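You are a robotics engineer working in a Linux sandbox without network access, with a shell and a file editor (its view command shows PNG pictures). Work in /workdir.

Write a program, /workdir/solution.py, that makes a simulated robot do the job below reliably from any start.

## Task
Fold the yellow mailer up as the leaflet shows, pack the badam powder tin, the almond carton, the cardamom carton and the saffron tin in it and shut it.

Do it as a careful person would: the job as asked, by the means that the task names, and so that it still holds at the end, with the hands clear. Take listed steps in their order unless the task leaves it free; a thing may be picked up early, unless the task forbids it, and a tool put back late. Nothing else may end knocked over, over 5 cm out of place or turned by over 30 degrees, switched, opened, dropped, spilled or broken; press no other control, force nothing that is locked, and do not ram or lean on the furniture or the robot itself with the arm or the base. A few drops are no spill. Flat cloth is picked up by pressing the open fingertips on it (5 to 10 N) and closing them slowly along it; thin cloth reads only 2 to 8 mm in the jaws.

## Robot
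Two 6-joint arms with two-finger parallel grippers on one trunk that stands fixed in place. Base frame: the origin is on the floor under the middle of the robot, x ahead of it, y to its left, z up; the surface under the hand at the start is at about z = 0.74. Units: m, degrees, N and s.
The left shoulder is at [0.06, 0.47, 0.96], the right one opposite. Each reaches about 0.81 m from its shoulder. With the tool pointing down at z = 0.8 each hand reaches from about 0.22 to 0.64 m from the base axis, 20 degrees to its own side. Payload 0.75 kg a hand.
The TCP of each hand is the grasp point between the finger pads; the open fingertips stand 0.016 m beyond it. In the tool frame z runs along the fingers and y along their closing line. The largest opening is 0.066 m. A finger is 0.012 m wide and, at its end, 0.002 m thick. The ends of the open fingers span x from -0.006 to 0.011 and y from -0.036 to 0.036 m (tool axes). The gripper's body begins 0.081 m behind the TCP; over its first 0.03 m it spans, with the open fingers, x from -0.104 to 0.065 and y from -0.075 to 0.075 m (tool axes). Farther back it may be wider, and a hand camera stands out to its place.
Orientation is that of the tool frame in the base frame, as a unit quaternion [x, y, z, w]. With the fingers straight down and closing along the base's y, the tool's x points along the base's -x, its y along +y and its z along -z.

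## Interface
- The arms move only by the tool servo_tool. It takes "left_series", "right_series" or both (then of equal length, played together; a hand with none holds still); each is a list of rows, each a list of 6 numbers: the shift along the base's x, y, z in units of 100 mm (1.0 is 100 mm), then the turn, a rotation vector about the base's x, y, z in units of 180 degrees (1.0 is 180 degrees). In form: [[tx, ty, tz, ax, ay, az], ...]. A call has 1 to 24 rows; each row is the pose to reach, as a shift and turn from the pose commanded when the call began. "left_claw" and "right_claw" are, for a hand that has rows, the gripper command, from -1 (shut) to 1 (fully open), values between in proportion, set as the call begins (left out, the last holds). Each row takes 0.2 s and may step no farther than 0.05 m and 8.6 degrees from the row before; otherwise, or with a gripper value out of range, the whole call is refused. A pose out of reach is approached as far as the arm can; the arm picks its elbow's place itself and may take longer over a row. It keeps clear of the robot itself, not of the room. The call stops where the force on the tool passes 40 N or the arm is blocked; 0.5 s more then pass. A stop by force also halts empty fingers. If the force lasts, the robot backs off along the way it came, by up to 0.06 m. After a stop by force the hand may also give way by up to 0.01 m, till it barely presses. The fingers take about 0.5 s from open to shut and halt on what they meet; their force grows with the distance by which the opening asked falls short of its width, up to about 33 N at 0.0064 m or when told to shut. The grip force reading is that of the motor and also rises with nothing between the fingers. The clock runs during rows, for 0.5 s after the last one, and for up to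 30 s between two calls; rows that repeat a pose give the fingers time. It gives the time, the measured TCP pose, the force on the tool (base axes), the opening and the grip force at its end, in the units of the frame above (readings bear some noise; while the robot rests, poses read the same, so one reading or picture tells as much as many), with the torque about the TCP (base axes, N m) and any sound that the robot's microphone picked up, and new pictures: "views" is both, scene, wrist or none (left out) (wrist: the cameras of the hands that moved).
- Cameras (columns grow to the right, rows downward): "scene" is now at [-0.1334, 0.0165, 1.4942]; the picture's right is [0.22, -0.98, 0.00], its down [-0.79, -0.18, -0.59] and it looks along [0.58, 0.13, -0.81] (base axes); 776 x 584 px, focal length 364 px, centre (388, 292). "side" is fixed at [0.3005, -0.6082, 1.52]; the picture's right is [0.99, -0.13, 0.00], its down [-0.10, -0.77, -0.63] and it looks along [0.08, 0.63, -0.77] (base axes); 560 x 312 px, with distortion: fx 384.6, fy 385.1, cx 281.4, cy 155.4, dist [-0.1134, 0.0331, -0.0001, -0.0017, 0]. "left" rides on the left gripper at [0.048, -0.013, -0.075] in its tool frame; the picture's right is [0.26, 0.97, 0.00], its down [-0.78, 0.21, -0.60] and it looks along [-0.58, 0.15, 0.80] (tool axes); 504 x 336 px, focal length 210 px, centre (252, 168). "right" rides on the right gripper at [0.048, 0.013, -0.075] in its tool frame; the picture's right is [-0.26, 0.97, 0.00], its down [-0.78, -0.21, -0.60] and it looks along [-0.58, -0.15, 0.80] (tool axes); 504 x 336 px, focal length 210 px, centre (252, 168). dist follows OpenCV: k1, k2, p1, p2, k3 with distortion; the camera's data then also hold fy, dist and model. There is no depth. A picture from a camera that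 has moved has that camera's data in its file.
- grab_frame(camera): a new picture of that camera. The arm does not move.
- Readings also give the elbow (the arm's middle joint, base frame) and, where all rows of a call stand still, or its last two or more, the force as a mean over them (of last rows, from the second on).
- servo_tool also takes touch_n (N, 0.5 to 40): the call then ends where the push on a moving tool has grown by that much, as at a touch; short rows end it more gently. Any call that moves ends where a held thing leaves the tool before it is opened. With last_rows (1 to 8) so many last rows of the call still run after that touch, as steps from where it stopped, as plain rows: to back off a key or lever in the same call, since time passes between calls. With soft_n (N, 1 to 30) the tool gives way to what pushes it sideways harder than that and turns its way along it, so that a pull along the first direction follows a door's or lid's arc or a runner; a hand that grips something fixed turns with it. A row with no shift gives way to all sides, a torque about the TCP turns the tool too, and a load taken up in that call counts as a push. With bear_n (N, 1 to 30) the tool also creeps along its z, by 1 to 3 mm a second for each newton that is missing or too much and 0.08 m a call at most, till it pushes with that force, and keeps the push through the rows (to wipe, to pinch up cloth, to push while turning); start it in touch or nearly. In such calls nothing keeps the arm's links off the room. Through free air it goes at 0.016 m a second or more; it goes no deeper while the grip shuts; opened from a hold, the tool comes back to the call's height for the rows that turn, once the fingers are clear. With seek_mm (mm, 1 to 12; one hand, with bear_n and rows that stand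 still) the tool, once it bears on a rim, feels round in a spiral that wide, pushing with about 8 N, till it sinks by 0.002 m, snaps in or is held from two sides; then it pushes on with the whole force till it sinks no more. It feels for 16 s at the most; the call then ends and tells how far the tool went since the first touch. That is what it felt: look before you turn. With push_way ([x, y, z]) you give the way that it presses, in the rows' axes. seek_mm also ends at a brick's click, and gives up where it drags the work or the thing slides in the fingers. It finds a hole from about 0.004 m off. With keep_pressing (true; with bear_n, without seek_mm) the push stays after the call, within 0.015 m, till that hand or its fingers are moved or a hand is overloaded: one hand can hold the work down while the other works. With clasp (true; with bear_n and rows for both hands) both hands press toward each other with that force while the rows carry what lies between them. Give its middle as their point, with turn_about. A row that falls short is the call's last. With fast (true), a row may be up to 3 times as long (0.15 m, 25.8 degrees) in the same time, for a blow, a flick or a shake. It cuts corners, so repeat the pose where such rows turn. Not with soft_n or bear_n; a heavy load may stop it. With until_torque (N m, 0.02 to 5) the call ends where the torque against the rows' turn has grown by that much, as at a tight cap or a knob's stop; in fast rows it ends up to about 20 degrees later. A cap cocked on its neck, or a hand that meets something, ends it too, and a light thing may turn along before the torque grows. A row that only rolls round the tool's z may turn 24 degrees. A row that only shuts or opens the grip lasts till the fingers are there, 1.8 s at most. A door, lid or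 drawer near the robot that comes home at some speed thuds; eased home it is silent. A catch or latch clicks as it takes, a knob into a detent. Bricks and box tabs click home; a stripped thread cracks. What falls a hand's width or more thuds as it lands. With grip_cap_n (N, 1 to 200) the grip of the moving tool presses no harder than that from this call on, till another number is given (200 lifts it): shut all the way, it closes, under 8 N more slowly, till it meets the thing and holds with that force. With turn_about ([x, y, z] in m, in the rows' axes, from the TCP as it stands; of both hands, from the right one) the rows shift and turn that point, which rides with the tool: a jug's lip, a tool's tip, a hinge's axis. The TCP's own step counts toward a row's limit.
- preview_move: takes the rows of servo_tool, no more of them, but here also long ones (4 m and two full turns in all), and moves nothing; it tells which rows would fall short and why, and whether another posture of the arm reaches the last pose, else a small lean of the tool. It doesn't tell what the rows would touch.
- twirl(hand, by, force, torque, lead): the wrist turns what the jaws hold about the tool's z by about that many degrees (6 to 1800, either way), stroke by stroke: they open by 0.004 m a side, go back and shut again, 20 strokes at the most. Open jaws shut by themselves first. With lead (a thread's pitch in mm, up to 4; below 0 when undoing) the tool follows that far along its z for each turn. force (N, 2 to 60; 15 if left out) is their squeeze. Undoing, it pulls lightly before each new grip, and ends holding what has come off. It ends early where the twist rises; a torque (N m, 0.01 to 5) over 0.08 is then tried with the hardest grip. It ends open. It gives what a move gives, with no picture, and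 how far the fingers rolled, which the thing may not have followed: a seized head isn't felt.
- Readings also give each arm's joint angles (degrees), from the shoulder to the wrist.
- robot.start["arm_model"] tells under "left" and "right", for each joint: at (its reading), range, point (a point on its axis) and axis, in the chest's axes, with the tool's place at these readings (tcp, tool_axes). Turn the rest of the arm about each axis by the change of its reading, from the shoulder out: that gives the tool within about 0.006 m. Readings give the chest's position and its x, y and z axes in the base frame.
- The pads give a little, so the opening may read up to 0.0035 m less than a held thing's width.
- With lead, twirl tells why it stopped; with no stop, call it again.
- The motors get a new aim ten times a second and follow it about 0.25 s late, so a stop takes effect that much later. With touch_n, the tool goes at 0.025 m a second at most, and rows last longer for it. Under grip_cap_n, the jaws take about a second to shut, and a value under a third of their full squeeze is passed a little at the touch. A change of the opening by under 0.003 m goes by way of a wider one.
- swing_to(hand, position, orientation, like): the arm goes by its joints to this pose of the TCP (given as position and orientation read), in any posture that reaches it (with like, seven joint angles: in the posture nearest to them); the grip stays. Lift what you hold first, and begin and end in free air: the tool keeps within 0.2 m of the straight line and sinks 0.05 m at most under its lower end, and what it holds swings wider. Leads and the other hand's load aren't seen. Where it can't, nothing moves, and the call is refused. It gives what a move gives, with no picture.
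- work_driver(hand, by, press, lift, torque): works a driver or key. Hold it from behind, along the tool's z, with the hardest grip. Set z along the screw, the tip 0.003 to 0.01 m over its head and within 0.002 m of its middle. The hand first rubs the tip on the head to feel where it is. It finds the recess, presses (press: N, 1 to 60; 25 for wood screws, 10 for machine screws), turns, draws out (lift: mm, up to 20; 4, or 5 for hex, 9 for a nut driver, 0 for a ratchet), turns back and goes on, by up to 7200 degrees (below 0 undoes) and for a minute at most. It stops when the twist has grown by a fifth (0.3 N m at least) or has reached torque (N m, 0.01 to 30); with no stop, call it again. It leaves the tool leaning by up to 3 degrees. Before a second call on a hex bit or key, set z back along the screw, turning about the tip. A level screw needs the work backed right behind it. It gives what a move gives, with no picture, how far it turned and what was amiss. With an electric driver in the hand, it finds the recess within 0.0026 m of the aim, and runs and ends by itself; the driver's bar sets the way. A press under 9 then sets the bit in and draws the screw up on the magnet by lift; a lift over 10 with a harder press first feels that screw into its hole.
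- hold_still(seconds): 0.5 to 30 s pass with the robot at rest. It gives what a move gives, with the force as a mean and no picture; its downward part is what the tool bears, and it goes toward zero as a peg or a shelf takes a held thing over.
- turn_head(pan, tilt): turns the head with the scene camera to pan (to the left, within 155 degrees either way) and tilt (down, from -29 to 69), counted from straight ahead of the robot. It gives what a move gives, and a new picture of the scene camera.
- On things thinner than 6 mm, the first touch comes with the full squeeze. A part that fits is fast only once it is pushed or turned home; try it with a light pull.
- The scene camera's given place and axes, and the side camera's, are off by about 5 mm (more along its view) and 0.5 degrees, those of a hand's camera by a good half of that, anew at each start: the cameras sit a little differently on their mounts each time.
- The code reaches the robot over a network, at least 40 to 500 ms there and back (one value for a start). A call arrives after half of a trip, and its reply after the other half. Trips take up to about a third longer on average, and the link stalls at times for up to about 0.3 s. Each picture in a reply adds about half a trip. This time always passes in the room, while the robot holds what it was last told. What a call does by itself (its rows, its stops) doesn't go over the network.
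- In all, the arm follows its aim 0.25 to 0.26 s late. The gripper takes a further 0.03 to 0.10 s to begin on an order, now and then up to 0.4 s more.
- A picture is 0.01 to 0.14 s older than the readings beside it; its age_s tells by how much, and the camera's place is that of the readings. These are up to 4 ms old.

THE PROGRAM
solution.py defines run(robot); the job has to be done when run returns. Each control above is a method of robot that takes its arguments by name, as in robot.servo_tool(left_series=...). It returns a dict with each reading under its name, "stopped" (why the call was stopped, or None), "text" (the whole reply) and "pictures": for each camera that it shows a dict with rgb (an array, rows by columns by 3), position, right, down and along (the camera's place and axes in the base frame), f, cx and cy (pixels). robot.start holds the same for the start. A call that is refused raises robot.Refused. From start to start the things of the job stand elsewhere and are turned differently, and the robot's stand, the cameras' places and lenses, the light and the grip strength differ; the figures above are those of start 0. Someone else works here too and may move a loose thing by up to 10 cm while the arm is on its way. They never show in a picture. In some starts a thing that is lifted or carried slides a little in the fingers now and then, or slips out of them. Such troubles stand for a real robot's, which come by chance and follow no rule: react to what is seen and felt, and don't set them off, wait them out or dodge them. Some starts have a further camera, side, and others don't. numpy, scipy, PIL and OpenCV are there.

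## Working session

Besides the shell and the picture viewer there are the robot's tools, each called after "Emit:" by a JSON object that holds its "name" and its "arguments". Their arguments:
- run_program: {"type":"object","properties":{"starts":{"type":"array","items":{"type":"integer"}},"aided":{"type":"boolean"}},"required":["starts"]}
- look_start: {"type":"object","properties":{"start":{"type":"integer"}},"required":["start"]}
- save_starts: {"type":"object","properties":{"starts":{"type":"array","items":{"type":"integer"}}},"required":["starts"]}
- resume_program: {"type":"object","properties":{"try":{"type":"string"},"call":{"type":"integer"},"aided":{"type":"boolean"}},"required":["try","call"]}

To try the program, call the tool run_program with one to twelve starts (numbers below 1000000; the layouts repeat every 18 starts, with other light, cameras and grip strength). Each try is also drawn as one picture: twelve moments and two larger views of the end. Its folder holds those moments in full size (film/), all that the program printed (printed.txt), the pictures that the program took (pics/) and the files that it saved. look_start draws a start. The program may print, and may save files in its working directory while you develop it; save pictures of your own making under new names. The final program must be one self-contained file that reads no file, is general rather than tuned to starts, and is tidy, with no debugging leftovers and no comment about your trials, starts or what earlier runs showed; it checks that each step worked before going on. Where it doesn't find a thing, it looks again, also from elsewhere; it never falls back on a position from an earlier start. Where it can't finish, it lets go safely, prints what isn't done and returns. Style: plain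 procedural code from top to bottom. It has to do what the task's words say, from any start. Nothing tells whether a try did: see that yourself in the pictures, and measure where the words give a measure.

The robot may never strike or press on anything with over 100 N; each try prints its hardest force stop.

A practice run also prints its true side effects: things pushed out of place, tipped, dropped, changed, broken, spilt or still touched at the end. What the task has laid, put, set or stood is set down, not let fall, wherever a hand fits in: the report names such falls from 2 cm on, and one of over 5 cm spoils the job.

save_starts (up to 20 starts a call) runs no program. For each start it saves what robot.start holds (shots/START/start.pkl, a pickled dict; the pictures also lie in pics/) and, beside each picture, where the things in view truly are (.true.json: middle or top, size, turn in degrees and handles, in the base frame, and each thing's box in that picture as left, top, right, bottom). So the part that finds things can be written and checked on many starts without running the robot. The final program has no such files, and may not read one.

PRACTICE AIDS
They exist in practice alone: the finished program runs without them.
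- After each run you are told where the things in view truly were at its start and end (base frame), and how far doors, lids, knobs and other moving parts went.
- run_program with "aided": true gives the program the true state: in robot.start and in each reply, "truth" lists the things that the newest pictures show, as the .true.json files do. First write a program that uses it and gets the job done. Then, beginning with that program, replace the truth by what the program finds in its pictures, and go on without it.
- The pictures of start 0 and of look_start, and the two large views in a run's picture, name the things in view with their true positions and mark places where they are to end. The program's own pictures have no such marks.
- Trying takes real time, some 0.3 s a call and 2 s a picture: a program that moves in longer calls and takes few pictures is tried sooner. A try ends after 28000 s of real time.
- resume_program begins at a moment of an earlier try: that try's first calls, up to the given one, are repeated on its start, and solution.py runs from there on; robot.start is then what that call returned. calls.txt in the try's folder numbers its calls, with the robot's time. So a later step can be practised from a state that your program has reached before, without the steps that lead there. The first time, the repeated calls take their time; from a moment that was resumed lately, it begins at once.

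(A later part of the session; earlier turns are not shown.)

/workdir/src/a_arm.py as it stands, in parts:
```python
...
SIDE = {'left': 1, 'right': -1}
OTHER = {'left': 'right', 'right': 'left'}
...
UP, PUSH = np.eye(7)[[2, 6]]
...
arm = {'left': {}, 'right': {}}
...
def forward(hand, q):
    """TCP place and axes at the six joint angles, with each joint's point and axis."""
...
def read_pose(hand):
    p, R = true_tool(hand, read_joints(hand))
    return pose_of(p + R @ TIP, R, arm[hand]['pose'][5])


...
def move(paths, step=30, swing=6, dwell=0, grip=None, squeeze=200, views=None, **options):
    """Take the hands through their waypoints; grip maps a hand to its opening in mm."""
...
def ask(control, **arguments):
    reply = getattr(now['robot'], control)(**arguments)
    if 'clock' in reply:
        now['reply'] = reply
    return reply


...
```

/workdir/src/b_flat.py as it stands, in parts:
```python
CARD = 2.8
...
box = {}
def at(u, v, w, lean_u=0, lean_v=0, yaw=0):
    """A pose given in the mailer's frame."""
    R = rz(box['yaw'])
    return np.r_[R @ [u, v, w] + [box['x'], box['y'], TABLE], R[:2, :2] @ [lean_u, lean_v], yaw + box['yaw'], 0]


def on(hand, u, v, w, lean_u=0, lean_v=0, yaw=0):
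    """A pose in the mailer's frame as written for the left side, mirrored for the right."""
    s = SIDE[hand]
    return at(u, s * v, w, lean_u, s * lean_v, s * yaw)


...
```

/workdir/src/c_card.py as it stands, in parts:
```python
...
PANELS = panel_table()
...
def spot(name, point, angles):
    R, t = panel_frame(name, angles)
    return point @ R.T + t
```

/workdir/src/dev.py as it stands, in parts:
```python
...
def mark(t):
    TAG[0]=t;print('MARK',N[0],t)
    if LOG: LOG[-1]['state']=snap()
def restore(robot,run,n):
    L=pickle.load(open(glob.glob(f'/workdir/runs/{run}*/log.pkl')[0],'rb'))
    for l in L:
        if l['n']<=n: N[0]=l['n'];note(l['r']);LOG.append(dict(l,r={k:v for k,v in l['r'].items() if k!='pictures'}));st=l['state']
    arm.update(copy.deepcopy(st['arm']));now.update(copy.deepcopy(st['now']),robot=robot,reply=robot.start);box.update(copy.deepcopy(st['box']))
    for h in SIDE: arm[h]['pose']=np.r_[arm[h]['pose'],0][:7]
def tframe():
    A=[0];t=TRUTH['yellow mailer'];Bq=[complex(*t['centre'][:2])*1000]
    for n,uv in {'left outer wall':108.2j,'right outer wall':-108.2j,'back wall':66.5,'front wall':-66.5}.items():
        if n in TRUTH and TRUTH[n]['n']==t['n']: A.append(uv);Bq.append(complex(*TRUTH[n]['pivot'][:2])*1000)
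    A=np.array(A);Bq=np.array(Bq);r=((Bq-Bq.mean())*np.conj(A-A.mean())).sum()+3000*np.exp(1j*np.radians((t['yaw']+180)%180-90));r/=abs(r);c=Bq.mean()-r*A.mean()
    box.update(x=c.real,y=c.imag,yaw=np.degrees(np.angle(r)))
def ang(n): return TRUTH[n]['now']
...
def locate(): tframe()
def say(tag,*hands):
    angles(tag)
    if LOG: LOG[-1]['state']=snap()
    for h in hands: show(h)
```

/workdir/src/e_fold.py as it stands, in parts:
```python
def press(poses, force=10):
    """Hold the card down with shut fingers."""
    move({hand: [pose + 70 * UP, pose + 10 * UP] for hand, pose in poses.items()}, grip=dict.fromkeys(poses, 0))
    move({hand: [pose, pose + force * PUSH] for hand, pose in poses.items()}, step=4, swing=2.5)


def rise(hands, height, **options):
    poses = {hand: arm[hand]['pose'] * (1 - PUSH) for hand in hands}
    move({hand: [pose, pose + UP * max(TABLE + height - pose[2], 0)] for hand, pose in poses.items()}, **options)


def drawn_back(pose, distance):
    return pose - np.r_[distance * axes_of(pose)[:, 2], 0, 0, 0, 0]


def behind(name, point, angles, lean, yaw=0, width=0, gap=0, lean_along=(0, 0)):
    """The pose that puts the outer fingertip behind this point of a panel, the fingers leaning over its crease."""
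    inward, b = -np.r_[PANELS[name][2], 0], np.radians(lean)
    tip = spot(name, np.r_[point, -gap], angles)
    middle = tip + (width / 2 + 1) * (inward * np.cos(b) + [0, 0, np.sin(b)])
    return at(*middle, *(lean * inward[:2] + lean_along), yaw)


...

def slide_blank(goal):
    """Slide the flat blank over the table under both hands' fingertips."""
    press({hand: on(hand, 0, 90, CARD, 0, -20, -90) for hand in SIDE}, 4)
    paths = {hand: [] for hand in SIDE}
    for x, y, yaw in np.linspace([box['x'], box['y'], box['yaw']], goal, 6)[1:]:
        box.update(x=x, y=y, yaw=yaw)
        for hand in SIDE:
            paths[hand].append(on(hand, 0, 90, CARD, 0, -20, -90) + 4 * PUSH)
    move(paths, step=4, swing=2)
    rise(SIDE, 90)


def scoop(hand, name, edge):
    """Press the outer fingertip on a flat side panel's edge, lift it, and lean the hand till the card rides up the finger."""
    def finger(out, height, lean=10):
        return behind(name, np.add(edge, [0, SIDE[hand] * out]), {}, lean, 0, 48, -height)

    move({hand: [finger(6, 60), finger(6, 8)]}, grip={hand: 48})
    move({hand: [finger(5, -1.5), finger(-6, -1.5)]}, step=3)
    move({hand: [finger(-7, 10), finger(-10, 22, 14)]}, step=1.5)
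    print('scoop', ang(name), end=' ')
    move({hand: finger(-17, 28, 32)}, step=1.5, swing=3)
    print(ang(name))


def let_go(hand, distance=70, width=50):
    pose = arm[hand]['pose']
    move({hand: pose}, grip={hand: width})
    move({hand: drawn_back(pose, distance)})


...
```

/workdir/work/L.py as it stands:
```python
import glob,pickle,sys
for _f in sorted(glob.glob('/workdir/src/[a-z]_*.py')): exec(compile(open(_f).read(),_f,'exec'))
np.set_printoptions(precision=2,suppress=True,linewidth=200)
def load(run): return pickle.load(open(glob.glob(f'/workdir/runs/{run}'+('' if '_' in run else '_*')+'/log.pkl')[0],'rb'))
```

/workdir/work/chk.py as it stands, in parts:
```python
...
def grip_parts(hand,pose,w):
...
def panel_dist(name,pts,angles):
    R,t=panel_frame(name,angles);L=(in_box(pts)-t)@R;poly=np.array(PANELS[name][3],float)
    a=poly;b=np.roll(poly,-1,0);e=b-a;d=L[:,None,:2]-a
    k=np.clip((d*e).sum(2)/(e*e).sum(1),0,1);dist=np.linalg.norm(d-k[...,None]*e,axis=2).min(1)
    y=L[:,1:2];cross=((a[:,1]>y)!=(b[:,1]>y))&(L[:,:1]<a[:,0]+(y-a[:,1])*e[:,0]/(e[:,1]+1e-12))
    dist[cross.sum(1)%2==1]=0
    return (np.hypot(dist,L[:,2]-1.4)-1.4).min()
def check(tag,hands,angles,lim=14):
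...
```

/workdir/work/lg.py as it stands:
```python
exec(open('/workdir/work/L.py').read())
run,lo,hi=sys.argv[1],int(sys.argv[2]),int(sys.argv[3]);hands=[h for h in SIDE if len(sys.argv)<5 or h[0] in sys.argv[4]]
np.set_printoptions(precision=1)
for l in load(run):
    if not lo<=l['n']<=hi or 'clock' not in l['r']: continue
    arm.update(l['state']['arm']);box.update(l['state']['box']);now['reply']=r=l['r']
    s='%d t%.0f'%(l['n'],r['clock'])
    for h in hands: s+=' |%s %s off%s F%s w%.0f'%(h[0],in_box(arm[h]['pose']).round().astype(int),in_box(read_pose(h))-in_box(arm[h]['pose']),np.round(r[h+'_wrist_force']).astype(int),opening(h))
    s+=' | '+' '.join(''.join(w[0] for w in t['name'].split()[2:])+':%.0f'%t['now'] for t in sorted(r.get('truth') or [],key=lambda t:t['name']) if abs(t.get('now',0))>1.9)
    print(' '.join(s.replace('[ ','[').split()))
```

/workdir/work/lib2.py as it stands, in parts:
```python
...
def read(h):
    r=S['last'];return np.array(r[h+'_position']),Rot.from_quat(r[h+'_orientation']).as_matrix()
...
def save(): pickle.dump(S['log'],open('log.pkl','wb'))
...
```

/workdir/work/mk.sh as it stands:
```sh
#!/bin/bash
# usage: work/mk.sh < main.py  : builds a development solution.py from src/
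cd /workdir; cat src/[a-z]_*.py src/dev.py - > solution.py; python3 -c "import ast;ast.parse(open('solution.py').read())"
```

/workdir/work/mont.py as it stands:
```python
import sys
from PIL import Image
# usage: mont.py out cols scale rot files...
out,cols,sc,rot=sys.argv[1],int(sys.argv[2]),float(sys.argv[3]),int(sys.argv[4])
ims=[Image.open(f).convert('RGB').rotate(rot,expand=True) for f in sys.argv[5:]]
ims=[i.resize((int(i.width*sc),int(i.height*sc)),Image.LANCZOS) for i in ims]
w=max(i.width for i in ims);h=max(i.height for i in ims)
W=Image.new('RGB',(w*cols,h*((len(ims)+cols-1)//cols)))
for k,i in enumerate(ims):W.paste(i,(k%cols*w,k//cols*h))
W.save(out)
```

Emit:
{"name": "resume_program", "arguments": {"try": "042_start1", "call": 85, "aided": true}}

```text
start 1: the program ran to its end; ended at 310 s after 28 calls; force stops 0; side effects: none; picture: runs/043_start1/film.png
truly, at the start (base frame, m): yellow mailer middle [0.33, -0.029, 0.741], turned -90.0 degrees; badam powder tin middle [0.447, 0.238, 0.753], turned -17.0 degrees; yellow mailer inside top [0.334, -0.029, 0.743], turned -90.0 degrees; almond carton middle [0.295, 0.334, 0.75], turned -36.0 degrees; cardamom carton middle [0.445, -0.321, 0.749], turned 63.0 degrees; saffron tin middle [0.508, -0.227, 0.748], turned -90.0 degrees; yellow mailer left inner wall middle [0.331, 0.18, 0.741], turned to 0.0 degrees (shut 90.0, open 0.0); yellow mailer left wall top middle [0.331, 0.146, 0.741], turned to 0.0 degrees (shut 90.0, open 0.0); yellow mailer left outer wall middle [0.331, 0.111, 0.741], turned to 0.0 degrees (shut 90.0, open 0.0); yellow mailer left back ear middle [0.428, 0.105, 0.741], turned to 0.0 degrees (shut 90.0, open 0.0); yellow mailer right outer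 wall middle [0.33, -0.169, 0.741], turned to 0.0 degrees (shut 90.0, open 0.0); yellow mailer right wall top middle [0.33, -0.204, 0.741], turned to 0.0 degrees (shut 90.0, open 0.0); yellow mailer left front ear middle [0.234, 0.106, 0.741], turned to -0.0 degrees (shut 90.0, open 0.0); yellow mailer right front ear middle [0.233, -0.164, 0.741], turned to -0.0 degrees (shut 90.0, open 0.0); yellow mailer left lid wing middle [0.527, 0.091, 0.741], turned to 0.0 degrees (shut 90.0, open 0.0); yellow mailer right inner wall middle [0.33, -0.238, 0.741], turned to 0.0 degrees (shut 90.0, open 0.0)
truly, at the end (base frame, m): yellow mailer middle [0.369, -0.002, 0.741], turned -89.0 degrees; badam powder tin middle [0.59, 0.261, 0.753], turned -13.0 degrees; yellow mailer inside top [0.373, -0.001, 0.743], turned -89.0 degrees; almond carton middle [0.295, 0.334, 0.75], turned -36.0 degrees; cardamom carton middle [0.579, -0.352, 0.749], turned 0.0 degrees; saffron tin middle [0.588, -0.262, 0.748], turned -89.0 degrees; yellow mailer right lid wing middle [0.451, -0.121, 0.87], turned to 0.1 degrees (shut 90.0, open 0.0); yellow mailer left front ear middle [0.296, 0.132, 0.771], turned to -3.5 degrees (shut 90.0, open 0.0); yellow mailer left inner wall middle [0.365, 0.208, 0.742], turned to 0.4 degrees (shut 90.0, open 0.0); yellow mailer left wall top middle [0.366, 0.173, 0.742], turned to -0.3 degrees (shut 90.0, open 0.0); yellow mailer left outer wall middle [0.366, 0.138, 0.742], turned to 0.0 degrees (shut 90.0, open 0.0); yellow mailer left lid wing middle [0.446, 0.121, 0.87], turned to 0.1 degrees (shut 90.0, open 0.0); yellow mailer left back ear middle [0.44, 0.134, 0.771], turned to -8.4 degrees (shut 90.0, open 0.0); yellow mailer right back ear middle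 [0.442, -0.135, 0.771], turned to -2.3 degrees (shut 90.0, open 0.0); yellow mailer right inner wall middle [0.373, -0.211, 0.742], turned to -0.0 degrees (shut 90.0, open 0.0); yellow mailer right wall top middle [0.373, -0.176, 0.742], turned to 1.0 degrees (shut 90.0, open 0.0)
truly, parts that move: yellow mailer left inner wall turns from 90 (shut) to 0 (open) degrees: 0 at the start, 0 to 1 on the way, 0.4 at the end; yellow mailer left wall top turns from 90 (shut) to 0 (open) degrees: 0 at the start, -0.8 to 0.5 on the way, -0.3 at the end; yellow mailer left outer wall turns from 90 (shut) to 0 (open) degrees: 0 at the start, -0.8 to 0.5 on the way, 0 at the end; yellow mailer left back ear turns from 90 (shut) to 0 (open) degrees: 0 at the start, -20.1 to 0.3 on the way, -8.4 at the end; yellow mailer right outer wall turns from 90 (shut) to 0 (open) degrees: 0 at the start, -0.8 to 0.4 on the way, 0.2 at the end; yellow mailer right wall top turns from 90 (shut) to 0 (open) degrees: 0 at the start, 0 to 1.2 on the way, 1 at the end; yellow mailer left front ear turns from 90 (shut) to 0 (open) degrees: -0 at the start, -25.3 to 44.5 on the way, -3.5 at the end; yellow mailer right front ear turns from 90 (shut) to 0 (open) degrees: -0 at the start, -24.8 to 0.1 on the way, -10.6 at the end
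  89 under box 423 0 741 4 0 bw:40 fw:16 lfe:22 rbe:4
89  l [-107.   35.   10.] off [-2.8 -4.   0.5] F [-7. 12.  5.] w 24.1
  90 90 box 424 1 741 3 0 bw:40 fw:79 lfe:22 rbe:4
90  l [-56.  35.  56.] off [-7.6 -3.  -3.6] F [  3. -14.  -7.] w 24.5
  91 over box 433 -1 741 1 0 bw:40 fw:140 lfe:-9 rbe:4 rfe:-9
91  l [-5. 35. 18.] off [ -9.3 -13.3  12.4] F [-19.  11.  16.] w 24.9
  94 front box 433 -1 742 1 0 bw:40 fw:86 lfe:-4 rbe:4 rfe:-11
MARK 94 front
MARK 99 slid
  105 wing box 368 -2 742 1 0 bw:40 fw:85? lfe:-4 rbe:4 rfe:-11?
105  r [ 186. -128.  101.] off [ 2.4 -0.4  1.5] F [-21.  -7.   7.] w 1.8
  106 100 box 368 -2 742 1 0 bw:40? fw:85? lfe:-4 l:5 rbe:4 rfe:-11?
106  r [  43. -128.  155.] off [ 5.5 -0.4  2.8] F [13.  1. -6.] w 1.8
  107 130 box 368 -2 742 1 0 bw:40? fw:85? lfe:-4 l:5? rbe:3 rfe:-11 rlw:-6
107  r [ -21. -128.  130.] off [ 6.1 -0.3  6.6] F [10.  0. -4.] w 1.8
  108 157 box 369 -2 741 1 0 bw:40? fw:85? lbe:-5 lfe:-4 l:5? rbe:3? rfe:-11 rlw:-3
108  r [ -67. -128.   79.] off [ 5.2 -0.9  5.8] F [  2. -12.  11.] w 2.9
  113 back box 369 -2 741 1 0 bw:40? fw:85? lbe:-8 lfe:-4 rbe:-2 rfe:-11?
MARK 113 back
```

```bash
cd /workdir; python3 work/lg.py 043 90 93;  python3 work/lg.py 043 108 111 r; python3 work/mont.py work/a.png 2 1.0 0 $(ls runs/043_start1/film/*.png | sed -n '3p;4p;9p;12p'); ls runs/043_start1/film; python3 - <<'E'
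from PIL import Image
import glob
f=sorted(glob.glob('/workdir/runs/043_start1/film/*.png'))
print(Image.open(f[0]).size)
E
cat > work/film.py <<'E'
import sys,glob
from PIL import Image
f=sorted(glob.glob(f'/workdir/runs/{sys.argv[1]}*/film/*.png'));idx=[int(a) for a in sys.argv[2:]]
ims=[Image.open(f[i]) for i in idx];W,H=ims[0].size
ims=[i.crop((int(W*.33),int(H*.38),int(W*.75),int(H*.72))).resize((520,316),Image.LANCZOS).point(lambda v:min(255,int(255*(v/255)**.7))) for i in ims]
c=min(2,len(ims));o=Image.new('RGB',(520*c,316*((len(ims)+c-1)//c)))
for k,i in enumerate(ims): o.paste(i,(520*(k%c),316*(k//c)))
o.save('/workdir/work/a.png');print([f[i].split('/')[-1] for i in idx])
E
python3 work/film.py 043 2 3 9 11
```

```text
90 t225 |l [-56 35 56] off[-7.6 -3. -3.6] F[ 3 -14 -7] w24 |r [30 -20 5] off[4.8 0.8 1.4] F[-1 -1 21] w0 | bw:40 fw:79 lfe:22 rbe:4
91 t229 |l [-5 35 18] off[-9.3 -13.3 12.4] F[-19 11 16] w25 |r [30 -20 5] off[11.6 -3.3 1.3] F[2 -1 17] w0 | bw:40 fw:140 lfe:-9 rbe:4 rfe:-9
92 t239 |l [-5 35 18] off[-6.5 -13.3 9.9] F[-13 6 12] w26 |r [30 -20 5] off[11.8 -3.4 1.3] F[2 -1 19] w0 | bw:40 fw:145 lfe:-25 rbe:4 rfe:-25
93 t242 |l [-60 35 56] off[-0.2 -1.1 -0.7] F[ 8 -12 -7] w24 |r [30 -20 5] off[11.7 -3.2 1.4] F[2 -3 19] w0 | bw:40 fw:86 lfe:-4 rbe:4 rfe:-11
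108 t281 |r [-67 -128 79] off[5.2 -0.9 5.8] F[ 2 -12 11] w3 | lbe:-5 lfe:-4 rfe:-11 rlw:-3
109 t302 |r [-67 -128 79] off[2.5 -0.9 3. ] F[-2 -7 9] w3 | lbe:-20 lfe:-4 rfe:-11 rlw:-5
110 t305 |r [ 72 -128 157] off[1.9 -0.3 1.4] F[-11 -4 5] w2 | lbe:-8 lfe:-4 rbe:-2
111 t307 |r [ 72 -128 157] off[2.4 -0.6 0.1] F[-9 -3 4] w50 | lbe:-8 lfe:-4 rbe:-2
00_109s.png
01_122s.png
02_129s.png
03_146s.png
04_156s.png
05_175s.png
06_188s.png
07_211s.png
08_225s.png
09_254s.png
10_268s.png
11_310s.png
(640, 400)
['02_129s.png', '03_146s.png', '09_254s.png', '11_310s.png']
```

View /workdir/work/a.png

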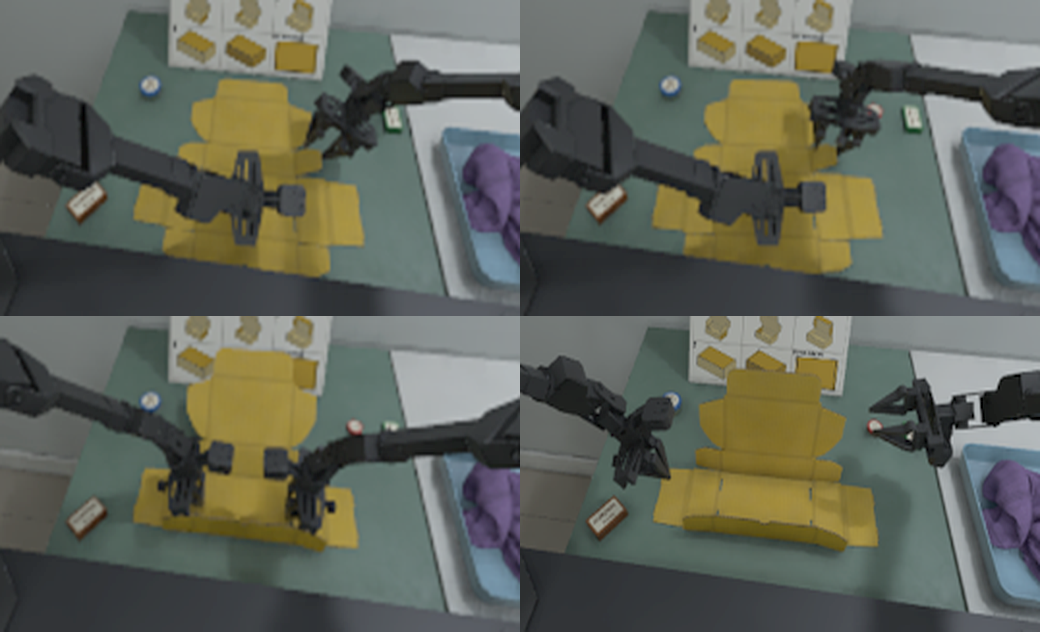

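```bash
cd /workdir
cat >> src/e_fold.py <<'E'
def holder(hand):
    return on(hand, -28, 55, CARD, 12, -12)


def ear_push(hand, end, angle):
    ear, k = f'{hand} {end} ear', PANELS[end + ' wall'][2][0]
    lean = (12, -25) if k < 0 else (np.interp(angle, [0, 110], [-10, 30]), -45)
    u, v, w = spot(ear, np.array([k * 103, SIDE[hand] * 148, -2]), {end + ' wall': 90, ear: angle})
    return on(hand, u, abs(v), w, *lean, -90)


def fold_ears(hand):
    locate()
    press({OTHER[hand]: holder(OTHER[hand])})
    for end in ('front', 'back'):
        first = ear_push(hand, end, -35)
        move({hand: [drawn_back(first, 70), first]}, grip={hand: 0})
        move({hand: [ear_push(hand, end, angle) for angle in np.linspace(-10, 132, 8)]}, step=8)
        say(end, hand)
        ask('hold_still', seconds=10)
        last = ear_push(hand, end, 70)
        move({hand: [ear_push(hand, end, 100), last, drawn_back(last, 80)]}, step=15)
        say('rest')


def side_angles(hand, outer, top):
    return {hand + ' outer wall': outer, hand + ' wall top': top, hand + ' inner wall': top}


def side_lift(hand, angle):
    lean_u = np.interp(angle, [20, 70], [0, 15])
    return behind(hand + ' inner wall', (0, 227 * SIDE[hand]), side_angles(hand, angle, angle / 2), 32, 0, 48, 0, (lean_u, 0))


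def side_roll(hand, outer, top, lean, width, gap=0):
    return behind(hand + ' inner wall', (-22, 218 * SIDE[hand]), side_angles(hand, outer, top), lean, 0, -width - 4, gap, (17, 0))


def fold_side(hand):
    locate()
    scoop(hand, hand + ' inner wall', (0, 238.3 * SIDE[hand]))
    move({hand: [side_lift(hand, angle) for angle in np.linspace(14, 84, 8)]}, step=8)
    say('lifted', hand)
    move({hand: [side_lift(hand, angle) for angle in (70, 55, 40)] + [drawn_back(side_lift(hand, 40), 50)]}, step=15)
    say('rest')
    move({hand: [side_roll(hand, 42, 20, 35, 54, 20) + 40 * UP, side_roll(hand, 42, 20, 35, 54, 20)]}, grip={hand: 54})
    move({hand: [side_roll(hand, *step, 54) for step in ((45, 20, 35), (58, 26, 30), (70, 32, 25), (82, 39, 18), (90, 46, 12))]}, step=8)
    say('level', hand)
    for top, lean, width in ((58, 5, 48), (68, 0, 38)):
        move({hand: side_roll(hand, 90, top, lean, width)}, step=5, grip={hand: width})
        say(top, hand)
    move({hand: on(hand, -22, 104.8, 36, 17)}, step=3, dwell=5, grip={hand: 0}, squeeze=15)
    say('pinched', hand)
    let_go(hand, 80, 40)
    say('side')


E
cat > work/t.py <<'E'
exec(open('/workdir/work/L.py').read());exec(open('/workdir/work/chk.py').read())
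box.update(x=370,y=0,yaw=0)
F='front wall';B='back wall';h='left';H=(holder('right'),0)
A={F:88,B:88,'right front ear':70,'right back ear':70}
for end in ('front','back'):
    E=f'left {end} ear'
    check('in',{h:(drawn_back(ear_push(h,end,-35),70),0),'right':H},A)
    for e in (-35,0,40,70,100,132):
        A[E]=max(e,-10);check(e,{h:(ear_push(h,end,e),0),'right':H},A)
    A[E]=75
for a in (14,40,60,84): check(('lift',a),{h:(side_lift(h,a),48),'right':H},{**A,**side_angles(h,a,a/2)})
A['left front ear']=A['left back ear']=90
for s in ((45,20,35,54),(70,32,25,54),(90,46,12,54),(90,58,5,48),(90,68,0,38)): check(s,{h:(side_roll(h,*s),s[3]),'right':H},{**A,**side_angles(h,*s[:2])})
check('pinch',{h:(on(h, -22, 104.8, 36, 17),10),'right':H},{**A,**side_angles(h,90,90)})
E
python3 work/t.py
```

```text
in l:r276 q[ 20.  15. -55.] r.fing-fw:-1 r.rail-fw:13 r.cam-fw:13 r.brk-lid:11 r.brk-rlw:11
-35 l:UNREACH l.rail-plate:2 r.fing-fw:-1 r.rail-fw:13 r.cam-fw:13 r.brk-lid:11 r.brk-rlw:11
0 l:UNREACH l.fing-lfe:-1 r.fing-fw:-1 r.rail-fw:13 r.cam-fw:13 r.brk-lid:11 r.brk-rlw:11
40 l:r330 q[ 48.  11. -88.] l.fing-lfe:-1 r.fing-fw:-1 r.rail-fw:13 r.cam-fw:13 r.brk-lid:11 r.brk-rlw:11
70 l:r353 q[ 39.  13. -79.] l.fing-lfe:-1 r.fing-fw:-1 r.rail-fw:13 r.cam-fw:13 r.brk-lid:11 r.brk-rlw:11
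100 l:r372 q[ 31.  14. -70.] l.fing-lfe:-1 r.fing-fw:-1 r.rail-fw:13 r.cam-fw:13 r.brk-lid:11 r.brk-rlw:11
132 l:r383 q[ 24.  14. -59.] l.fing-lfe:-1 r.fing-fw:-1 r.rail-fw:13 r.cam-fw:13 r.brk-lid:11 r.brk-rlw:11
in r.fing-fw:-1 r.rail-fw:13 r.cam-fw:13 r.brk-lid:11 r.brk-rlw:11
-35 r.fing-fw:-1 r.rail-fw:13 r.cam-fw:13 r.brk-lid:11 r.brk-rlw:11
0 l.fing-lbe:-1 l.brk-llw:11 r.fing-fw:-1 r.rail-fw:13 r.cam-fw:13 r.brk-lid:11 r.brk-rlw:11
40 l.fing-lbe:-1 r.fing-fw:-1 r.rail-fw:13 r.cam-fw:13 r.brk-lid:11 r.brk-rlw:11
70 l:r349 q[ 115.   29. -163.] l.fing-lbe:-1 r.fing-fw:-1 r.rail-fw:13 r.cam-fw:13 r.brk-lid:11 r.brk-rlw:11
100 l:r337 q[151.  29. 164.] l.fing-lbe:-1 r.fing-fw:-1 r.rail-fw:13 r.cam-fw:13 r.brk-lid:11 r.brk-rlw:11
132 l:r352 q[161.  29. 156.] l.fing-lfe:-1 l.fing-lbe:0 l.rail-fw:11 l.rail-lfe:13 l.rail-llw:11 r.fing-fw:-1 r.rail-fw:13 r.cam-fw:13 r.brk-lid:11 r.brk-rlw:11
('lift', 14) l.fing-liw:-1 r.fing-fw:-1 r.rail-fw:13 r.cam-fw:13 r.brk-lid:11 r.brk-rlw:11
('lift', 40) l.fing-liw:-1 r.fing-fw:-1 r.rail-fw:13 r.cam-fw:13 r.brk-lid:11 r.brk-rlw:11
('lift', 60) l.fing-liw:-1 r.fing-fw:-1 r.rail-fw:13 r.cam-fw:13 r.brk-lid:11 r.brk-rlw:11
('lift', 84) l:r411 q[30. 17. 24.] l.fing-liw:-1 l.brk-lid:11 l.brk-tf:-1 l.brk-llw:12 r.fing-fw:-1 r.rail-fw:13 r.cam-fw:13 r.brk-lid:11 r.brk-rlw:11 HANDS 21 finger rail
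(45, 20, 35, 54) l:r285 q[101.  18. -60.] l.fing-liw:-1 r.fing-fw:-1 r.rail-fw:13 r.cam-fw:13 r.brk-lid:11 r.brk-rlw:11
(70, 32, 25, 54) l:r345 q[18. 13. 32.] l.fing-liw:-1 r.fing-fw:-1 r.rail-fw:13 r.cam-fw:13 r.brk-lid:11 r.brk-rlw:11
(90, 46, 12, 54) l.fing-liw:-1 r.fing-fw:-1 r.rail-fw:13 r.cam-fw:13 r.brk-lid:11 r.brk-rlw:11
(90, 58, 5, 48) l.fing-liw:-1 r.fing-fw:-1 r.rail-fw:13 r.cam-fw:13 r.brk-lid:11 r.brk-rlw:11 HANDS 25 rail rail
(90, 68, 0, 38) l.fing-low:3 l.fing-liw:-1 r.fing-fw:-1 r.rail-fw:13 r.cam-fw:13 r.brk-lid:11 r.brk-rlw:11 HANDS 16 rail rail
pinch l.fing-low:0 l.fing-lwt:2 l.fing-liw:0 r.fing-fw:-1 r.rail-fw:13 r.cam-fw:13 r.brk-lid:11 r.brk-rlw:11 HANDS 26 rail rail
```

```bash
cd /workdir; python3 - <<'E'
s=open('src/e_fold.py').read()
s=s.replace("on(hand, -28, 55, CARD, 12, -12)","on(hand, -14, 55, CARD, 7, -12, 90)")
a=s.index('def slide_blank(');b=s.index('def scoop(')
s=s[:a]+'''def slide_blank(goal):
    """Slide the blank over the table under both hands' fingertips, and make up for what the arms lag."""
    def fingers():
        return {hand: on(hand, -14, 90, CARD, 7, -20, -90) for hand in SIDE}

    press(fingers(), 4)
    paths = {hand: [] for hand in SIDE}
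    for box['x'], box['y'], box['yaw'] in np.linspace([box['x'], box['y'], box['yaw']], goal, 6)[1:]:
        for hand, pose in fingers().items():
            paths[hand].append(pose + 4 * PUSH)
    move(paths, step=4, swing=2)
    move({hand: paths[hand][-1] + (paths[hand][-1] - read_pose(hand)) * [1, 1, 0, 0, 0, 0, 0] for hand in SIDE}, step=3)
    move({hand: np.r_[read_pose(hand)[:2], paths[hand][-1][2:6], 0] for hand in SIDE}, step=5)
    rise(SIDE, 90)


'''+s[b:]
s=s.replace("np.interp(angle, [20, 70], [0, 15])","np.interp(angle, [20, 70], [0, 20])").replace("np.linspace(14, 84, 8)","np.linspace(14, 80, 8)")
s=s.replace("side_angles(hand, angle, angle / 2), 32, 0, 48","side_angles(hand, angle, angle / 2), np.interp(angle, [30, 70], [32, 20]), 0, 48")
s=s.replace("side_roll(hand, 42, 20, 35, 54, 20)","side_roll(hand, 42, 20, 24, 54, 20)").replace("((45, 20, 35), (58, 26, 30), (70, 32, 25),","((45, 20, 24), (58, 26, 24), (70, 32, 22),")
s=s.replace("lean = (12, -25) if","lean = (8, -20) if")
open('src/e_fold.py','w').write(s)
E
sed -i 's/x=370/x=435/; s/(45,20,35,54),(70,32,25,54)/(42,20,24,54,20),(70,32,22,54)/; s/60,84)/60,80)/' work/t.py; python3 work/t.py
```

```text
in 
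-35 
0 l.fing-lfe:-1
40 l.fing-lfe:-1
70 l.fing-lfe:-1
100 l.fing-lfe:-1
132 l.fing-lfe:-1
in 
-35 
0 l.fing-lbe:-1 l.brk-llw:11
40 l.fing-lbe:-1
70 l.fing-lbe:-1
100 l:UNREACH l.fing-lbe:-1
132 l:r400 q[143.  24. 170.] l.fing-lfe:-1 l.fing-lbe:0 l.rail-fw:11 l.rail-lfe:13 l.rail-llw:11
('lift', 14) l.fing-liw:-1
('lift', 40) l.fing-liw:-1
('lift', 60) l.fing-liw:-1
('lift', 80) l.fing-liw:-1 l.brk-tf:4 HANDS 32 finger cam
(42, 20, 24, 54, 20) 
(70, 32, 22, 54) l.fing-liw:-1
(90, 46, 12, 54) l.fing-liw:-1
(90, 58, 5, 48) l.fing-liw:-1
(90, 68, 0, 38) l.fing-low:3 l.fing-liw:-1 HANDS 31 rail cam
pinch l.fing-low:0 l.fing-lwt:2 l.fing-liw:0
```

```bash
cd /workdir; sed -i 's/return on(hand, u, abs(v), w, \*lean, -90)/return on(hand, u, abs(v), w, *lean, 90)/; s/(0, 227 \* SIDE\[hand\])/(-angle \/ 5, 227 * SIDE[hand])/' src/e_fold.py; python3 work/t.py | grep -v '^[-0-9]* l.fing-l.e:-1$' | head -12
cat >> src/dev.py <<'E'
def peek(): ask('grab_frame',camera='scene')
E
work/mk.sh <<'E'
def main(robot):
    restore(robot,'043',113);tframe()
    move({'left':on('left',-20,220,130,5,-10,-90),'right':[arm['right']['pose']+50*UP-np.eye(7)[1]*40,on('right',-20,240,150,5,-10,0)]},views='scene',grip=dict(left=0,right=0));say('')
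    slide_blank((435,0,0));say('slid')
    move({h:on(h,-20,200,130,5,-10,0) for h in SIDE});move({h:on(h,-20,200,130,5,-10,90) for h in SIDE},views='scene');mark('slid')
    fold_ears('right');rise(SIDE,130);move({'left':on('left',-20,200,130,5,-10,90)})
    fold_ears('left');mark('ears')
    fold_side('left');mark('left side')
    rise(SIDE,130,views='both')
E
```

```text
in 
-35 
in 
-35 
0 l.fing-lbe:-1 l.cam-llw:10
40 l.fing-lbe:-1 l.cam-llw:3
132 l.fing-lfe:-1 l.fing-lbe:0 l.rail-fw:11 l.rail-lfe:13 l.rail-llw:11
('lift', 14) l.fing-liw:-1
('lift', 40) l.fing-liw:-1
('lift', 60) l.fing-liw:-1
('lift', 80) l.fing-liw:-1 HANDS 32 finger cam
(42, 20, 24, 54, 20) 
```

Emit:
{"name": "resume_program", "arguments": {"try": "043_start1", "call": 113, "aided": true}}

```text
start 1: the program ran to its end; ended at 347 s after 13 calls; force stops 1, the hardest at 40 N; side effects: gift box right front ear is still touched; picture: runs/044_start1/film.png
truly, at the start (base frame, m): yellow mailer middle [0.33, -0.029, 0.741], turned -90.0 degrees; badam powder tin middle [0.447, 0.238, 0.753], turned -17.0 degrees; yellow mailer inside top [0.334, -0.029, 0.743], turned -90.0 degrees; almond carton middle [0.295, 0.334, 0.75], turned -36.0 degrees; cardamom carton middle [0.445, -0.321, 0.749], turned 63.0 degrees; saffron tin middle [0.508, -0.227, 0.748], turned -90.0 degrees; yellow mailer left inner wall middle [0.331, 0.18, 0.741], turned to 0.0 degrees (shut 90.0, open 0.0); yellow mailer left wall top middle [0.331, 0.146, 0.741], turned to 0.0 degrees (shut 90.0, open 0.0); yellow mailer left outer wall middle [0.331, 0.111, 0.741], turned to 0.0 degrees (shut 90.0, open 0.0); yellow mailer left back ear middle [0.428, 0.105, 0.741], turned to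 0.0 degrees (shut 90.0, open 0.0); yellow mailer right outer wall middle [0.33, -0.169, 0.741], turned to 0.0 degrees (shut 90.0, open 0.0); yellow mailer right wall top middle [0.33, -0.204, 0.741], turned to 0.0 degrees (shut 90.0, open 0.0); yellow mailer left front ear middle [0.234, 0.106, 0.741], turned to -0.0 degrees (shut 90.0, open 0.0); yellow mailer right front ear middle [0.233, -0.164, 0.741], turned to -0.0 degrees (shut 90.0, open 0.0); yellow mailer left lid wing middle [0.527, 0.091, 0.741], turned to 0.0 degrees (shut 90.0, open 0.0); yellow mailer right inner wall middle [0.33, -0.238, 0.741], turned to 0.0 degrees (shut 90.0, open 0.0)
truly, at the end (base frame, m): yellow mailer middle [0.456, 0.015, 0.741], turned -78.0 degrees; badam powder tin middle [0.59, 0.261, 0.753], turned -13.0 degrees; yellow mailer inside top [0.46, 0.015, 0.743], turned -78.0 degrees; almond carton middle [0.295, 0.334, 0.75], turned -36.0 degrees; cardamom carton middle [0.579, -0.352, 0.749], turned 0.0 degrees; saffron tin middle [0.588, -0.262, 0.748], turned -89.0 degrees; yellow mailer right front ear middle [0.424, -0.13, 0.771], turned to 0.9 degrees (shut 90.0, open 0.0); yellow mailer front wall middle [0.397, 0.002, 0.772], turned to 101.9 degrees (shut 90.0, open 0.0); yellow mailer right outer wall middle [0.484, -0.123, 0.742], turned to 0.4 degrees (shut 90.0, open 0.0); yellow mailer left outer wall middle [0.427, 0.152, 0.742], turned to 0.6 degrees (shut 90.0, open 0.0); yellow mailer left front ear middle [0.368, 0.134, 0.771], turned to -3.5 degrees (shut 90.0, open 0.0); yellow mailer right wall top middle [0.491, -0.157, 0.742], turned to 1.1 degrees (shut 90.0, open 0.0); yellow mailer back wall middle [0.526, 0.029, 0.773], turned to 80.6 degrees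 (shut 90.0, open 0.0); yellow mailer left wall top middle [0.42, 0.186, 0.742], turned to -0.3 degrees (shut 90.0, open 0.0); yellow mailer left back ear middle [0.503, 0.162, 0.771], turned to -8.4 degrees (shut 90.0, open 0.0); yellow mailer right inner wall middle [0.498, -0.19, 0.743], turned to 0.0 degrees (shut 90.0, open 0.0)
truly, parts that move: yellow mailer left inner wall turns from 90 (shut) to 0 (open) degrees: 0 at the start, 0 to 1 on the way, 0.4 at the end; yellow mailer left wall top turns from 90 (shut) to 0 (open) degrees: 0 at the start, -0.8 to 0.5 on the way, -0.3 at the end; yellow mailer left outer wall turns from 90 (shut) to 0 (open) degrees: 0 at the start, -0.8 to 0.6 on the way, 0.6 at the end; yellow mailer left back ear turns from 90 (shut) to 0 (open) degrees: 0 at the start, -20.1 to 0.3 on the way, -8.4 at the end; yellow mailer right outer wall turns from 90 (shut) to 0 (open) degrees: 0 at the start, -0.8 to 0.4 on the way, 0.4 at the end; yellow mailer right wall top turns from 90 (shut) to 0 (open) degrees: 0 at the start, 0 to 1.2 on the way, 1.1 at the end; yellow mailer left front ear turns from 90 (shut) to 0 (open) degrees: -0 at the start, -25.3 to 22.2 on the way, -3.5 at the end; yellow mailer right front ear turns from 90 (shut) to 0 (open) degrees: -0 at the start, -24.8 to 0.9 on the way, 0.9 at the end
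  114  box 369 -2 741 1 0 bw:40? fw:85? lbe:-8 lfe:-4 rbe:-2? rfe:-11
  120 slid box 434 1 741 0 0 bw:40? fw:85 lbe:-8 lfe:-4 rbe:-2 rfe:-11
MARK 122 slid
126 STOP stopped in row 17 (right hand): the force on the tool passed its limit at 40 N (the readin
ERR stopped in row 17 (right hand): the force on the tool passed its limit at 40 N (the readings are from after the stop); the commanded pose is now the measured one
```

```bash
cd /workdir; python3 work/lg.py 044 123 126; python3 -c "
from PIL import Image
Image.open('runs/044_start1/film.png').crop((0,600,1280,1000)).save('work/a.png')"
```

```text
123 t339 |l [-14 55 13] off[0.8 -3.5 3. ] F[2 -2 4] w0 |r [-21 -201 130] off[2.4 -0.8 0.6] F[8 6 -3] w0 | bw:81 fw:85 lbe:-8 lfe:-4 rfe:-11
124 t341 |l [-14 55 3] off[0.1 -2.6 0.2] F[5 -4 22] w0 |r [-21 -201 130] off[2.3 -0.9 0.8] F[6 5 -3] w0 | bw:81 fw:85 lbe:-8 lfe:-4 rfe:-11
125 t343 |l [-14 55 3] off[0.2 -2.6 0.2] F[4 -4 24] w0 |r [-94 -138 38] off[-0. -0.6 0.6] F[-7 -7 5] w0 | bw:81 fw:85 lbe:-8 lfe:-4 rfe:-11
126 t348 |l [-14 55 3] off[10.6 6.5 1. ] F[6 -7 0] w0 |r [-32 -78 38] off[11.1 -26.7 -9.6] F[4 3 -1] w0 | bw:81 fw:102 lbe:-8 lfe:-4
```

View /workdir/work/a.png

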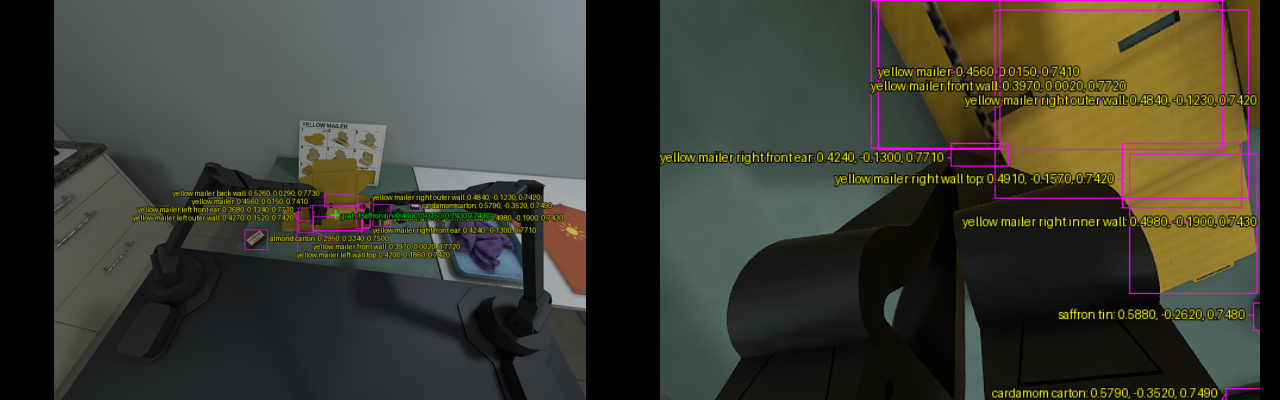

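```bash
cd /workdir; work/mk.sh <<'E'
def main(robot):
    restore(robot,'044',124);tframe();h='right'
    for h,end in (('right','front'),('right','back'),('left','front'),('left','back')):
        if h=='left' and end=='front':
            rise(SIDE,130);move({'left':on('left',-20,200,130,5,-10,90)});tframe();press({'right':holder('right')})
        tframe();first=ear_push(h,end,-35);E=f'{h} {end} ear'
        move({h:[drawn_back(first,70),first]});print(E,ang(h+' outer wall'),end=': ')
        for a in (-8,0,6,12,18,24):
            move({h:ear_push(h,end,a)},step=3,views='wrist' if a==18 else None);print('%d e%.1f w%.1f|'%(a,ang(E),ang(end+' wall')),end=' ')
        move({h:[first,drawn_back(first,90)]});print(ang(E))
E
```

```text
(no output)
```

Emit:
{"name": "resume_program", "arguments": {"try": "044_start1", "call": 124, "aided": true}}

```text
start 1: the program ran to its end; ended at 394 s after 36 calls; force stops 0; side effects: gift box is still touched; picture: runs/045_start1/film.png
truly, at the start (base frame, m): yellow mailer middle [0.33, -0.029, 0.741], turned -90.0 degrees; badam powder tin middle [0.447, 0.238, 0.753], turned -17.0 degrees; yellow mailer inside top [0.334, -0.029, 0.743], turned -90.0 degrees; almond carton middle [0.295, 0.334, 0.75], turned -36.0 degrees; cardamom carton middle [0.445, -0.321, 0.749], turned 63.0 degrees; saffron tin middle [0.508, -0.227, 0.748], turned -90.0 degrees; yellow mailer left inner wall middle [0.331, 0.18, 0.741], turned to 0.0 degrees (shut 90.0, open 0.0); yellow mailer left wall top middle [0.331, 0.146, 0.741], turned to 0.0 degrees (shut 90.0, open 0.0); yellow mailer left outer wall middle [0.331, 0.111, 0.741], turned to 0.0 degrees (shut 90.0, open 0.0); yellow mailer left back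 ear middle [0.428, 0.105, 0.741], turned to 0.0 degrees (shut 90.0, open 0.0); yellow mailer right outer wall middle [0.33, -0.169, 0.741], turned to 0.0 degrees (shut 90.0, open 0.0); yellow mailer right wall top middle [0.33, -0.204, 0.741], turned to 0.0 degrees (shut 90.0, open 0.0); yellow mailer left front ear middle [0.234, 0.106, 0.741], turned to -0.0 degrees (shut 90.0, open 0.0); yellow mailer right front ear middle [0.233, -0.164, 0.741], turned to -0.0 degrees (shut 90.0, open 0.0); yellow mailer left lid wing middle [0.527, 0.091, 0.741], turned to 0.0 degrees (shut 90.0, open 0.0); yellow mailer right inner wall middle [0.33, -0.238, 0.741], turned to 0.0 degrees (shut 90.0, open 0.0)
truly, at the end (base frame, m): yellow mailer middle [0.434, 0.007, 0.741], turned -89.0 degrees; badam powder tin middle [0.59, 0.261, 0.753], turned -13.0 degrees; yellow mailer inside top [0.438, 0.007, 0.743], turned -89.0 degrees; almond carton middle [0.295, 0.334, 0.75], turned -36.0 degrees; cardamom carton middle [0.579, -0.352, 0.749], turned 0.0 degrees; saffron tin middle [0.588, -0.262, 0.748], turned -89.0 degrees; yellow mailer right outer wall middle [0.437, -0.133, 0.741], turned to 0.0 degrees (shut 90.0, open 0.0); yellow mailer front wall middle [0.365, 0.005, 0.773], turned to 86.2 degrees (shut 90.0, open 0.0); yellow mailer right front ear middle [0.37, -0.13, 0.772], turned to 1.9 degrees (shut 90.0, open 0.0); yellow mailer left lid wing middle [0.509, 0.129, 0.871], turned to 0.1 degrees (shut 90.0, open 0.0); yellow mailer back wall middle [0.503, 0.009, 0.773], turned to 84.9 degrees (shut 90.0, open 0.0); yellow mailer right back ear middle [0.505, -0.126, 0.772], turned to 2.5 degrees (shut 90.0, open 0.0); yellow mailer right wall top middle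 [0.438, -0.168, 0.742], turned to 0.8 degrees (shut 90.0, open 0.0); yellow mailer left back ear middle [0.499, 0.143, 0.772], turned to 1.9 degrees (shut 90.0, open 0.0); yellow mailer right inner wall middle [0.439, -0.202, 0.742], turned to -0.0 degrees (shut 90.0, open 0.0); yellow mailer right lid wing middle [0.515, -0.112, 0.87], turned to 0.1 degrees (shut 90.0, open 0.0)
truly, parts that move: yellow mailer left inner wall turns from 90 (shut) to 0 (open) degrees: 0 at the start, 0 to 0.4 on the way, 0.4 at the end; yellow mailer left wall top turns from 90 (shut) to 0 (open) degrees: 0 at the start, -0.3 to 0 on the way, -0.3 at the end; yellow mailer left outer wall turns from 90 (shut) to 0 (open) degrees: 0 at the start, 0 to 0.3 on the way, 0.1 at the end; yellow mailer left back ear turns from 90 (shut) to 0 (open) degrees: 0 at the start, -8.4 to 15.4 on the way, 1.9 at the end; yellow mailer right outer wall turns from 90 (shut) to 0 (open) degrees: 0 at the start, -0.8 to 0.2 on the way, 0 at the end; yellow mailer right wall top turns from 90 (shut) to 0 (open) degrees: 0 at the start, 0 to 1 on the way, 0.8 at the end; yellow mailer left front ear turns from 90 (shut) to 0 (open) degrees: -0 at the start, -3.5 to 23 on the way, 2.7 at the end; yellow mailer right front ear turns from 90 (shut) to 0 (open) degrees: -0 at the start, -10.6 to 16.1 on the way, 1.9 at the end
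right front ear 0.0: -8 e-1.3 w88.3| 0 e2.7 w91.0| 6 e7.4 w92.5| 12 e10.0 w95.6| 18 e13.4 w96.2| 24 e16.1 w99.1| 1.9
right back ear 0.0: -8 e1.9 w81.0| 0 e6.3 w81.0| 6 e10.6 w83.2| 12 e12.5 w85.7| 18 e15.1 w88.6| 24 e18.1 w90.9| 2.5
left front ear 0.1: -8 e3.1 w86.2| 0 e9.3 w86.8| 6 e11.8 w89.6| 12 e14.4 w91.7| 18 e19.2 w93.1| 24 e23.0 w94.3| 2.7
left back ear 0.1: -8 e1.7 w83.6| 0 e5.7 w83.7| 6 e8.0 w87.2| 12 e9.7 w91.2| 18 e12.2 w94.1| 24 e15.4 w96.4| 1.9
```

```bash
cd /workdir; python3 - <<'E'
s=open('src/e_fold.py').read()
s=s.replace("lean = (8, -20) if k < 0 else (np.interp(angle, [0, 110], [-10, 30]), -45)","leans = ((27, 5), (0, -35)) if k < 0 else ((-27, 28), (-42, -42))\n    lean = [np.interp(angle, [0, 120], ends) for ends in leans]")
s=s.replace("np.array([k * 103, SIDE[hand] * 148, -2]), {end + ' wall': 90, ear: angle}","np.array([k * 82, SIDE[hand] * 155, -2]), {end + ' wall': np.interp(angle, [0, 60], [88, 80]), ear: angle}")
open('src/e_fold.py','w').write(s)
E
python3 work/t.py | head -14
work/mk.sh <<'E'
def main(robot):
    restore(robot,'044',124);tframe();rise(['left'],30)
    fold_ears('right');rise(SIDE,130);move({'left':on('left',-20,200,130,5,-10,90)})
    fold_ears('left');mark('ears')
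    fold_side('left');mark('left side')
    rise(SIDE,130,views='both')
E
```

```text
in l:UNREACH
-35 l:r370 q[ -50.   31. -166.]
0 l:r375 q[ -50.   30. -171.] l.fing-lfe:0
40 l:r384 q[-21.  18. 155.] l.fing-lfe:-1
70 l:r402 q[ 19.  18. 115.] l.fing-lfe:-1
100 l.fing-lfe:-1
132 l.fing-lfe:-1
in l:UNREACH
-35 l:UNREACH l.brk-table:4
0 l.fing-lbe:-1 l.brk-table:5
40 l.fing-lbe:-1 l.cam-llw:0
70 l.fing-lbe:-1
100 l.fing-lfe:-0 l.fing-lbe:-1 l.rail-llw:5
132 l.fing-lfe:-1 l.fing-lbe:-1 l.rail-fw:2 l.rail-lfe:3 l.rail-llw:8 l.brk-table:10
```

```bash
cd /workdir; cat >> work/chk.py <<'E'
from scipy.spatial import cKDTree
def clear(h,pose,w,angles,skip=(),other=None):
    G,q=grip_parts(h,pose,w)
    if q is None: return -50,'unreach'
    r=np.linalg.norm(forward(h,q)[2][3]-[60,470*SIDE[h],960])
    out=[(595-r,'reach'),(175-max(abs(q[3]),abs(q[5])),'q35'),((q[4]-8)*2,'q4')]
    F=G.pop('finger');Bd=np.vstack(list(G.values()))[::3]
    for n in PANELS:
        up=abs(spot(n,np.r_[np.mean(PANELS[n][3],0),0],angles)[2])>2
        if up and n not in skip: out.append((2*panel_dist(n,F,angles),'f-'+n))
        if up: out.append((panel_dist(n,Bd,angles),n))
    out+=[(Bd[:,2].min()-743,'table'),(np.hypot(np.maximum(Bd[:,0]-170,0),np.maximum(Bd[:,2]-833,0)).min(),'plate')]
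    if other is not None: out.append((other.query(np.vstack([F,Bd]))[0].min()-10,'other'))
    return min(out)
def tree(h,pose,w): return cKDTree(np.vstack(list(grip_parts(h,pose,w)[0].values())))
def search(f,lo,hi,n=150,seed=0):
    rng=np.random.default_rng(seed);lo,hi=np.array(lo,float),np.array(hi,float)
    R=[(f(*x),tuple(x)) for x in np.round(rng.uniform(lo,hi,(n,len(lo))))]
    for s in (.12,.06,.03):
        b=max(R)[1];R+=[(f(*x),tuple(x)) for x in np.round(np.clip(b+rng.normal(size=(n//3,len(lo)))*(hi-lo)*s,lo,hi))]
    (d,why),x=max(R);return round(d),why,[int(v) for v in x]
E
cat > work/t2.py <<'E'
exec(open('/workdir/work/L.py').read());exec(open('/workdir/work/chk.py').read())
box.update(x=435,y=0,yaw=0);h='left';T=tree('right',holder('right'),0)
for fe in (70,):
 for y0,y1 in ((-200,-20),(0,130)):
  for e in (-30,10,45,85,128):
    A={'front wall':85,'back wall':86,'left front ear':fe,'left back ear':max(e,-8)}
    p=spot('left back ear',np.array([84,155,-2]),{**A,'left back ear':e,'back wall':82})
    print(fe,e,search(lambda a,b,c:clear(h,at(*p,a,b,c),0,A,('left back ear',),T),(-35 if e<30 else -20,-60,y0),(-24 if e<30 else 40,0 if e>100 or e<30 else -22,y1),90))
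E
time python3 work/t2.py
```

```text
70 -30 (13, 'reach', [-24, -43, -163])
70 10 (29, 'table', [-26, -34, -154])
70 45 (33, 'table', [2, -44, -24])
70 85 (25, 'table', [-6, -48, -187])
70 128 (17, 'other', [26, -10, -192])
70 -30 (-50, 'unreach', [-24, 0, 97])
70 10 (32, 'table', [-25, -34, 104])
70 45 (30, 'table', [22, -40, 74])
70 85 (23, 'left lid wing', [8, -43, 100])
70 128 (16, 'left front ear', [26, -13, 45])
real	0m29.591s
user	0m28.925s
sys	0m0.605s
```

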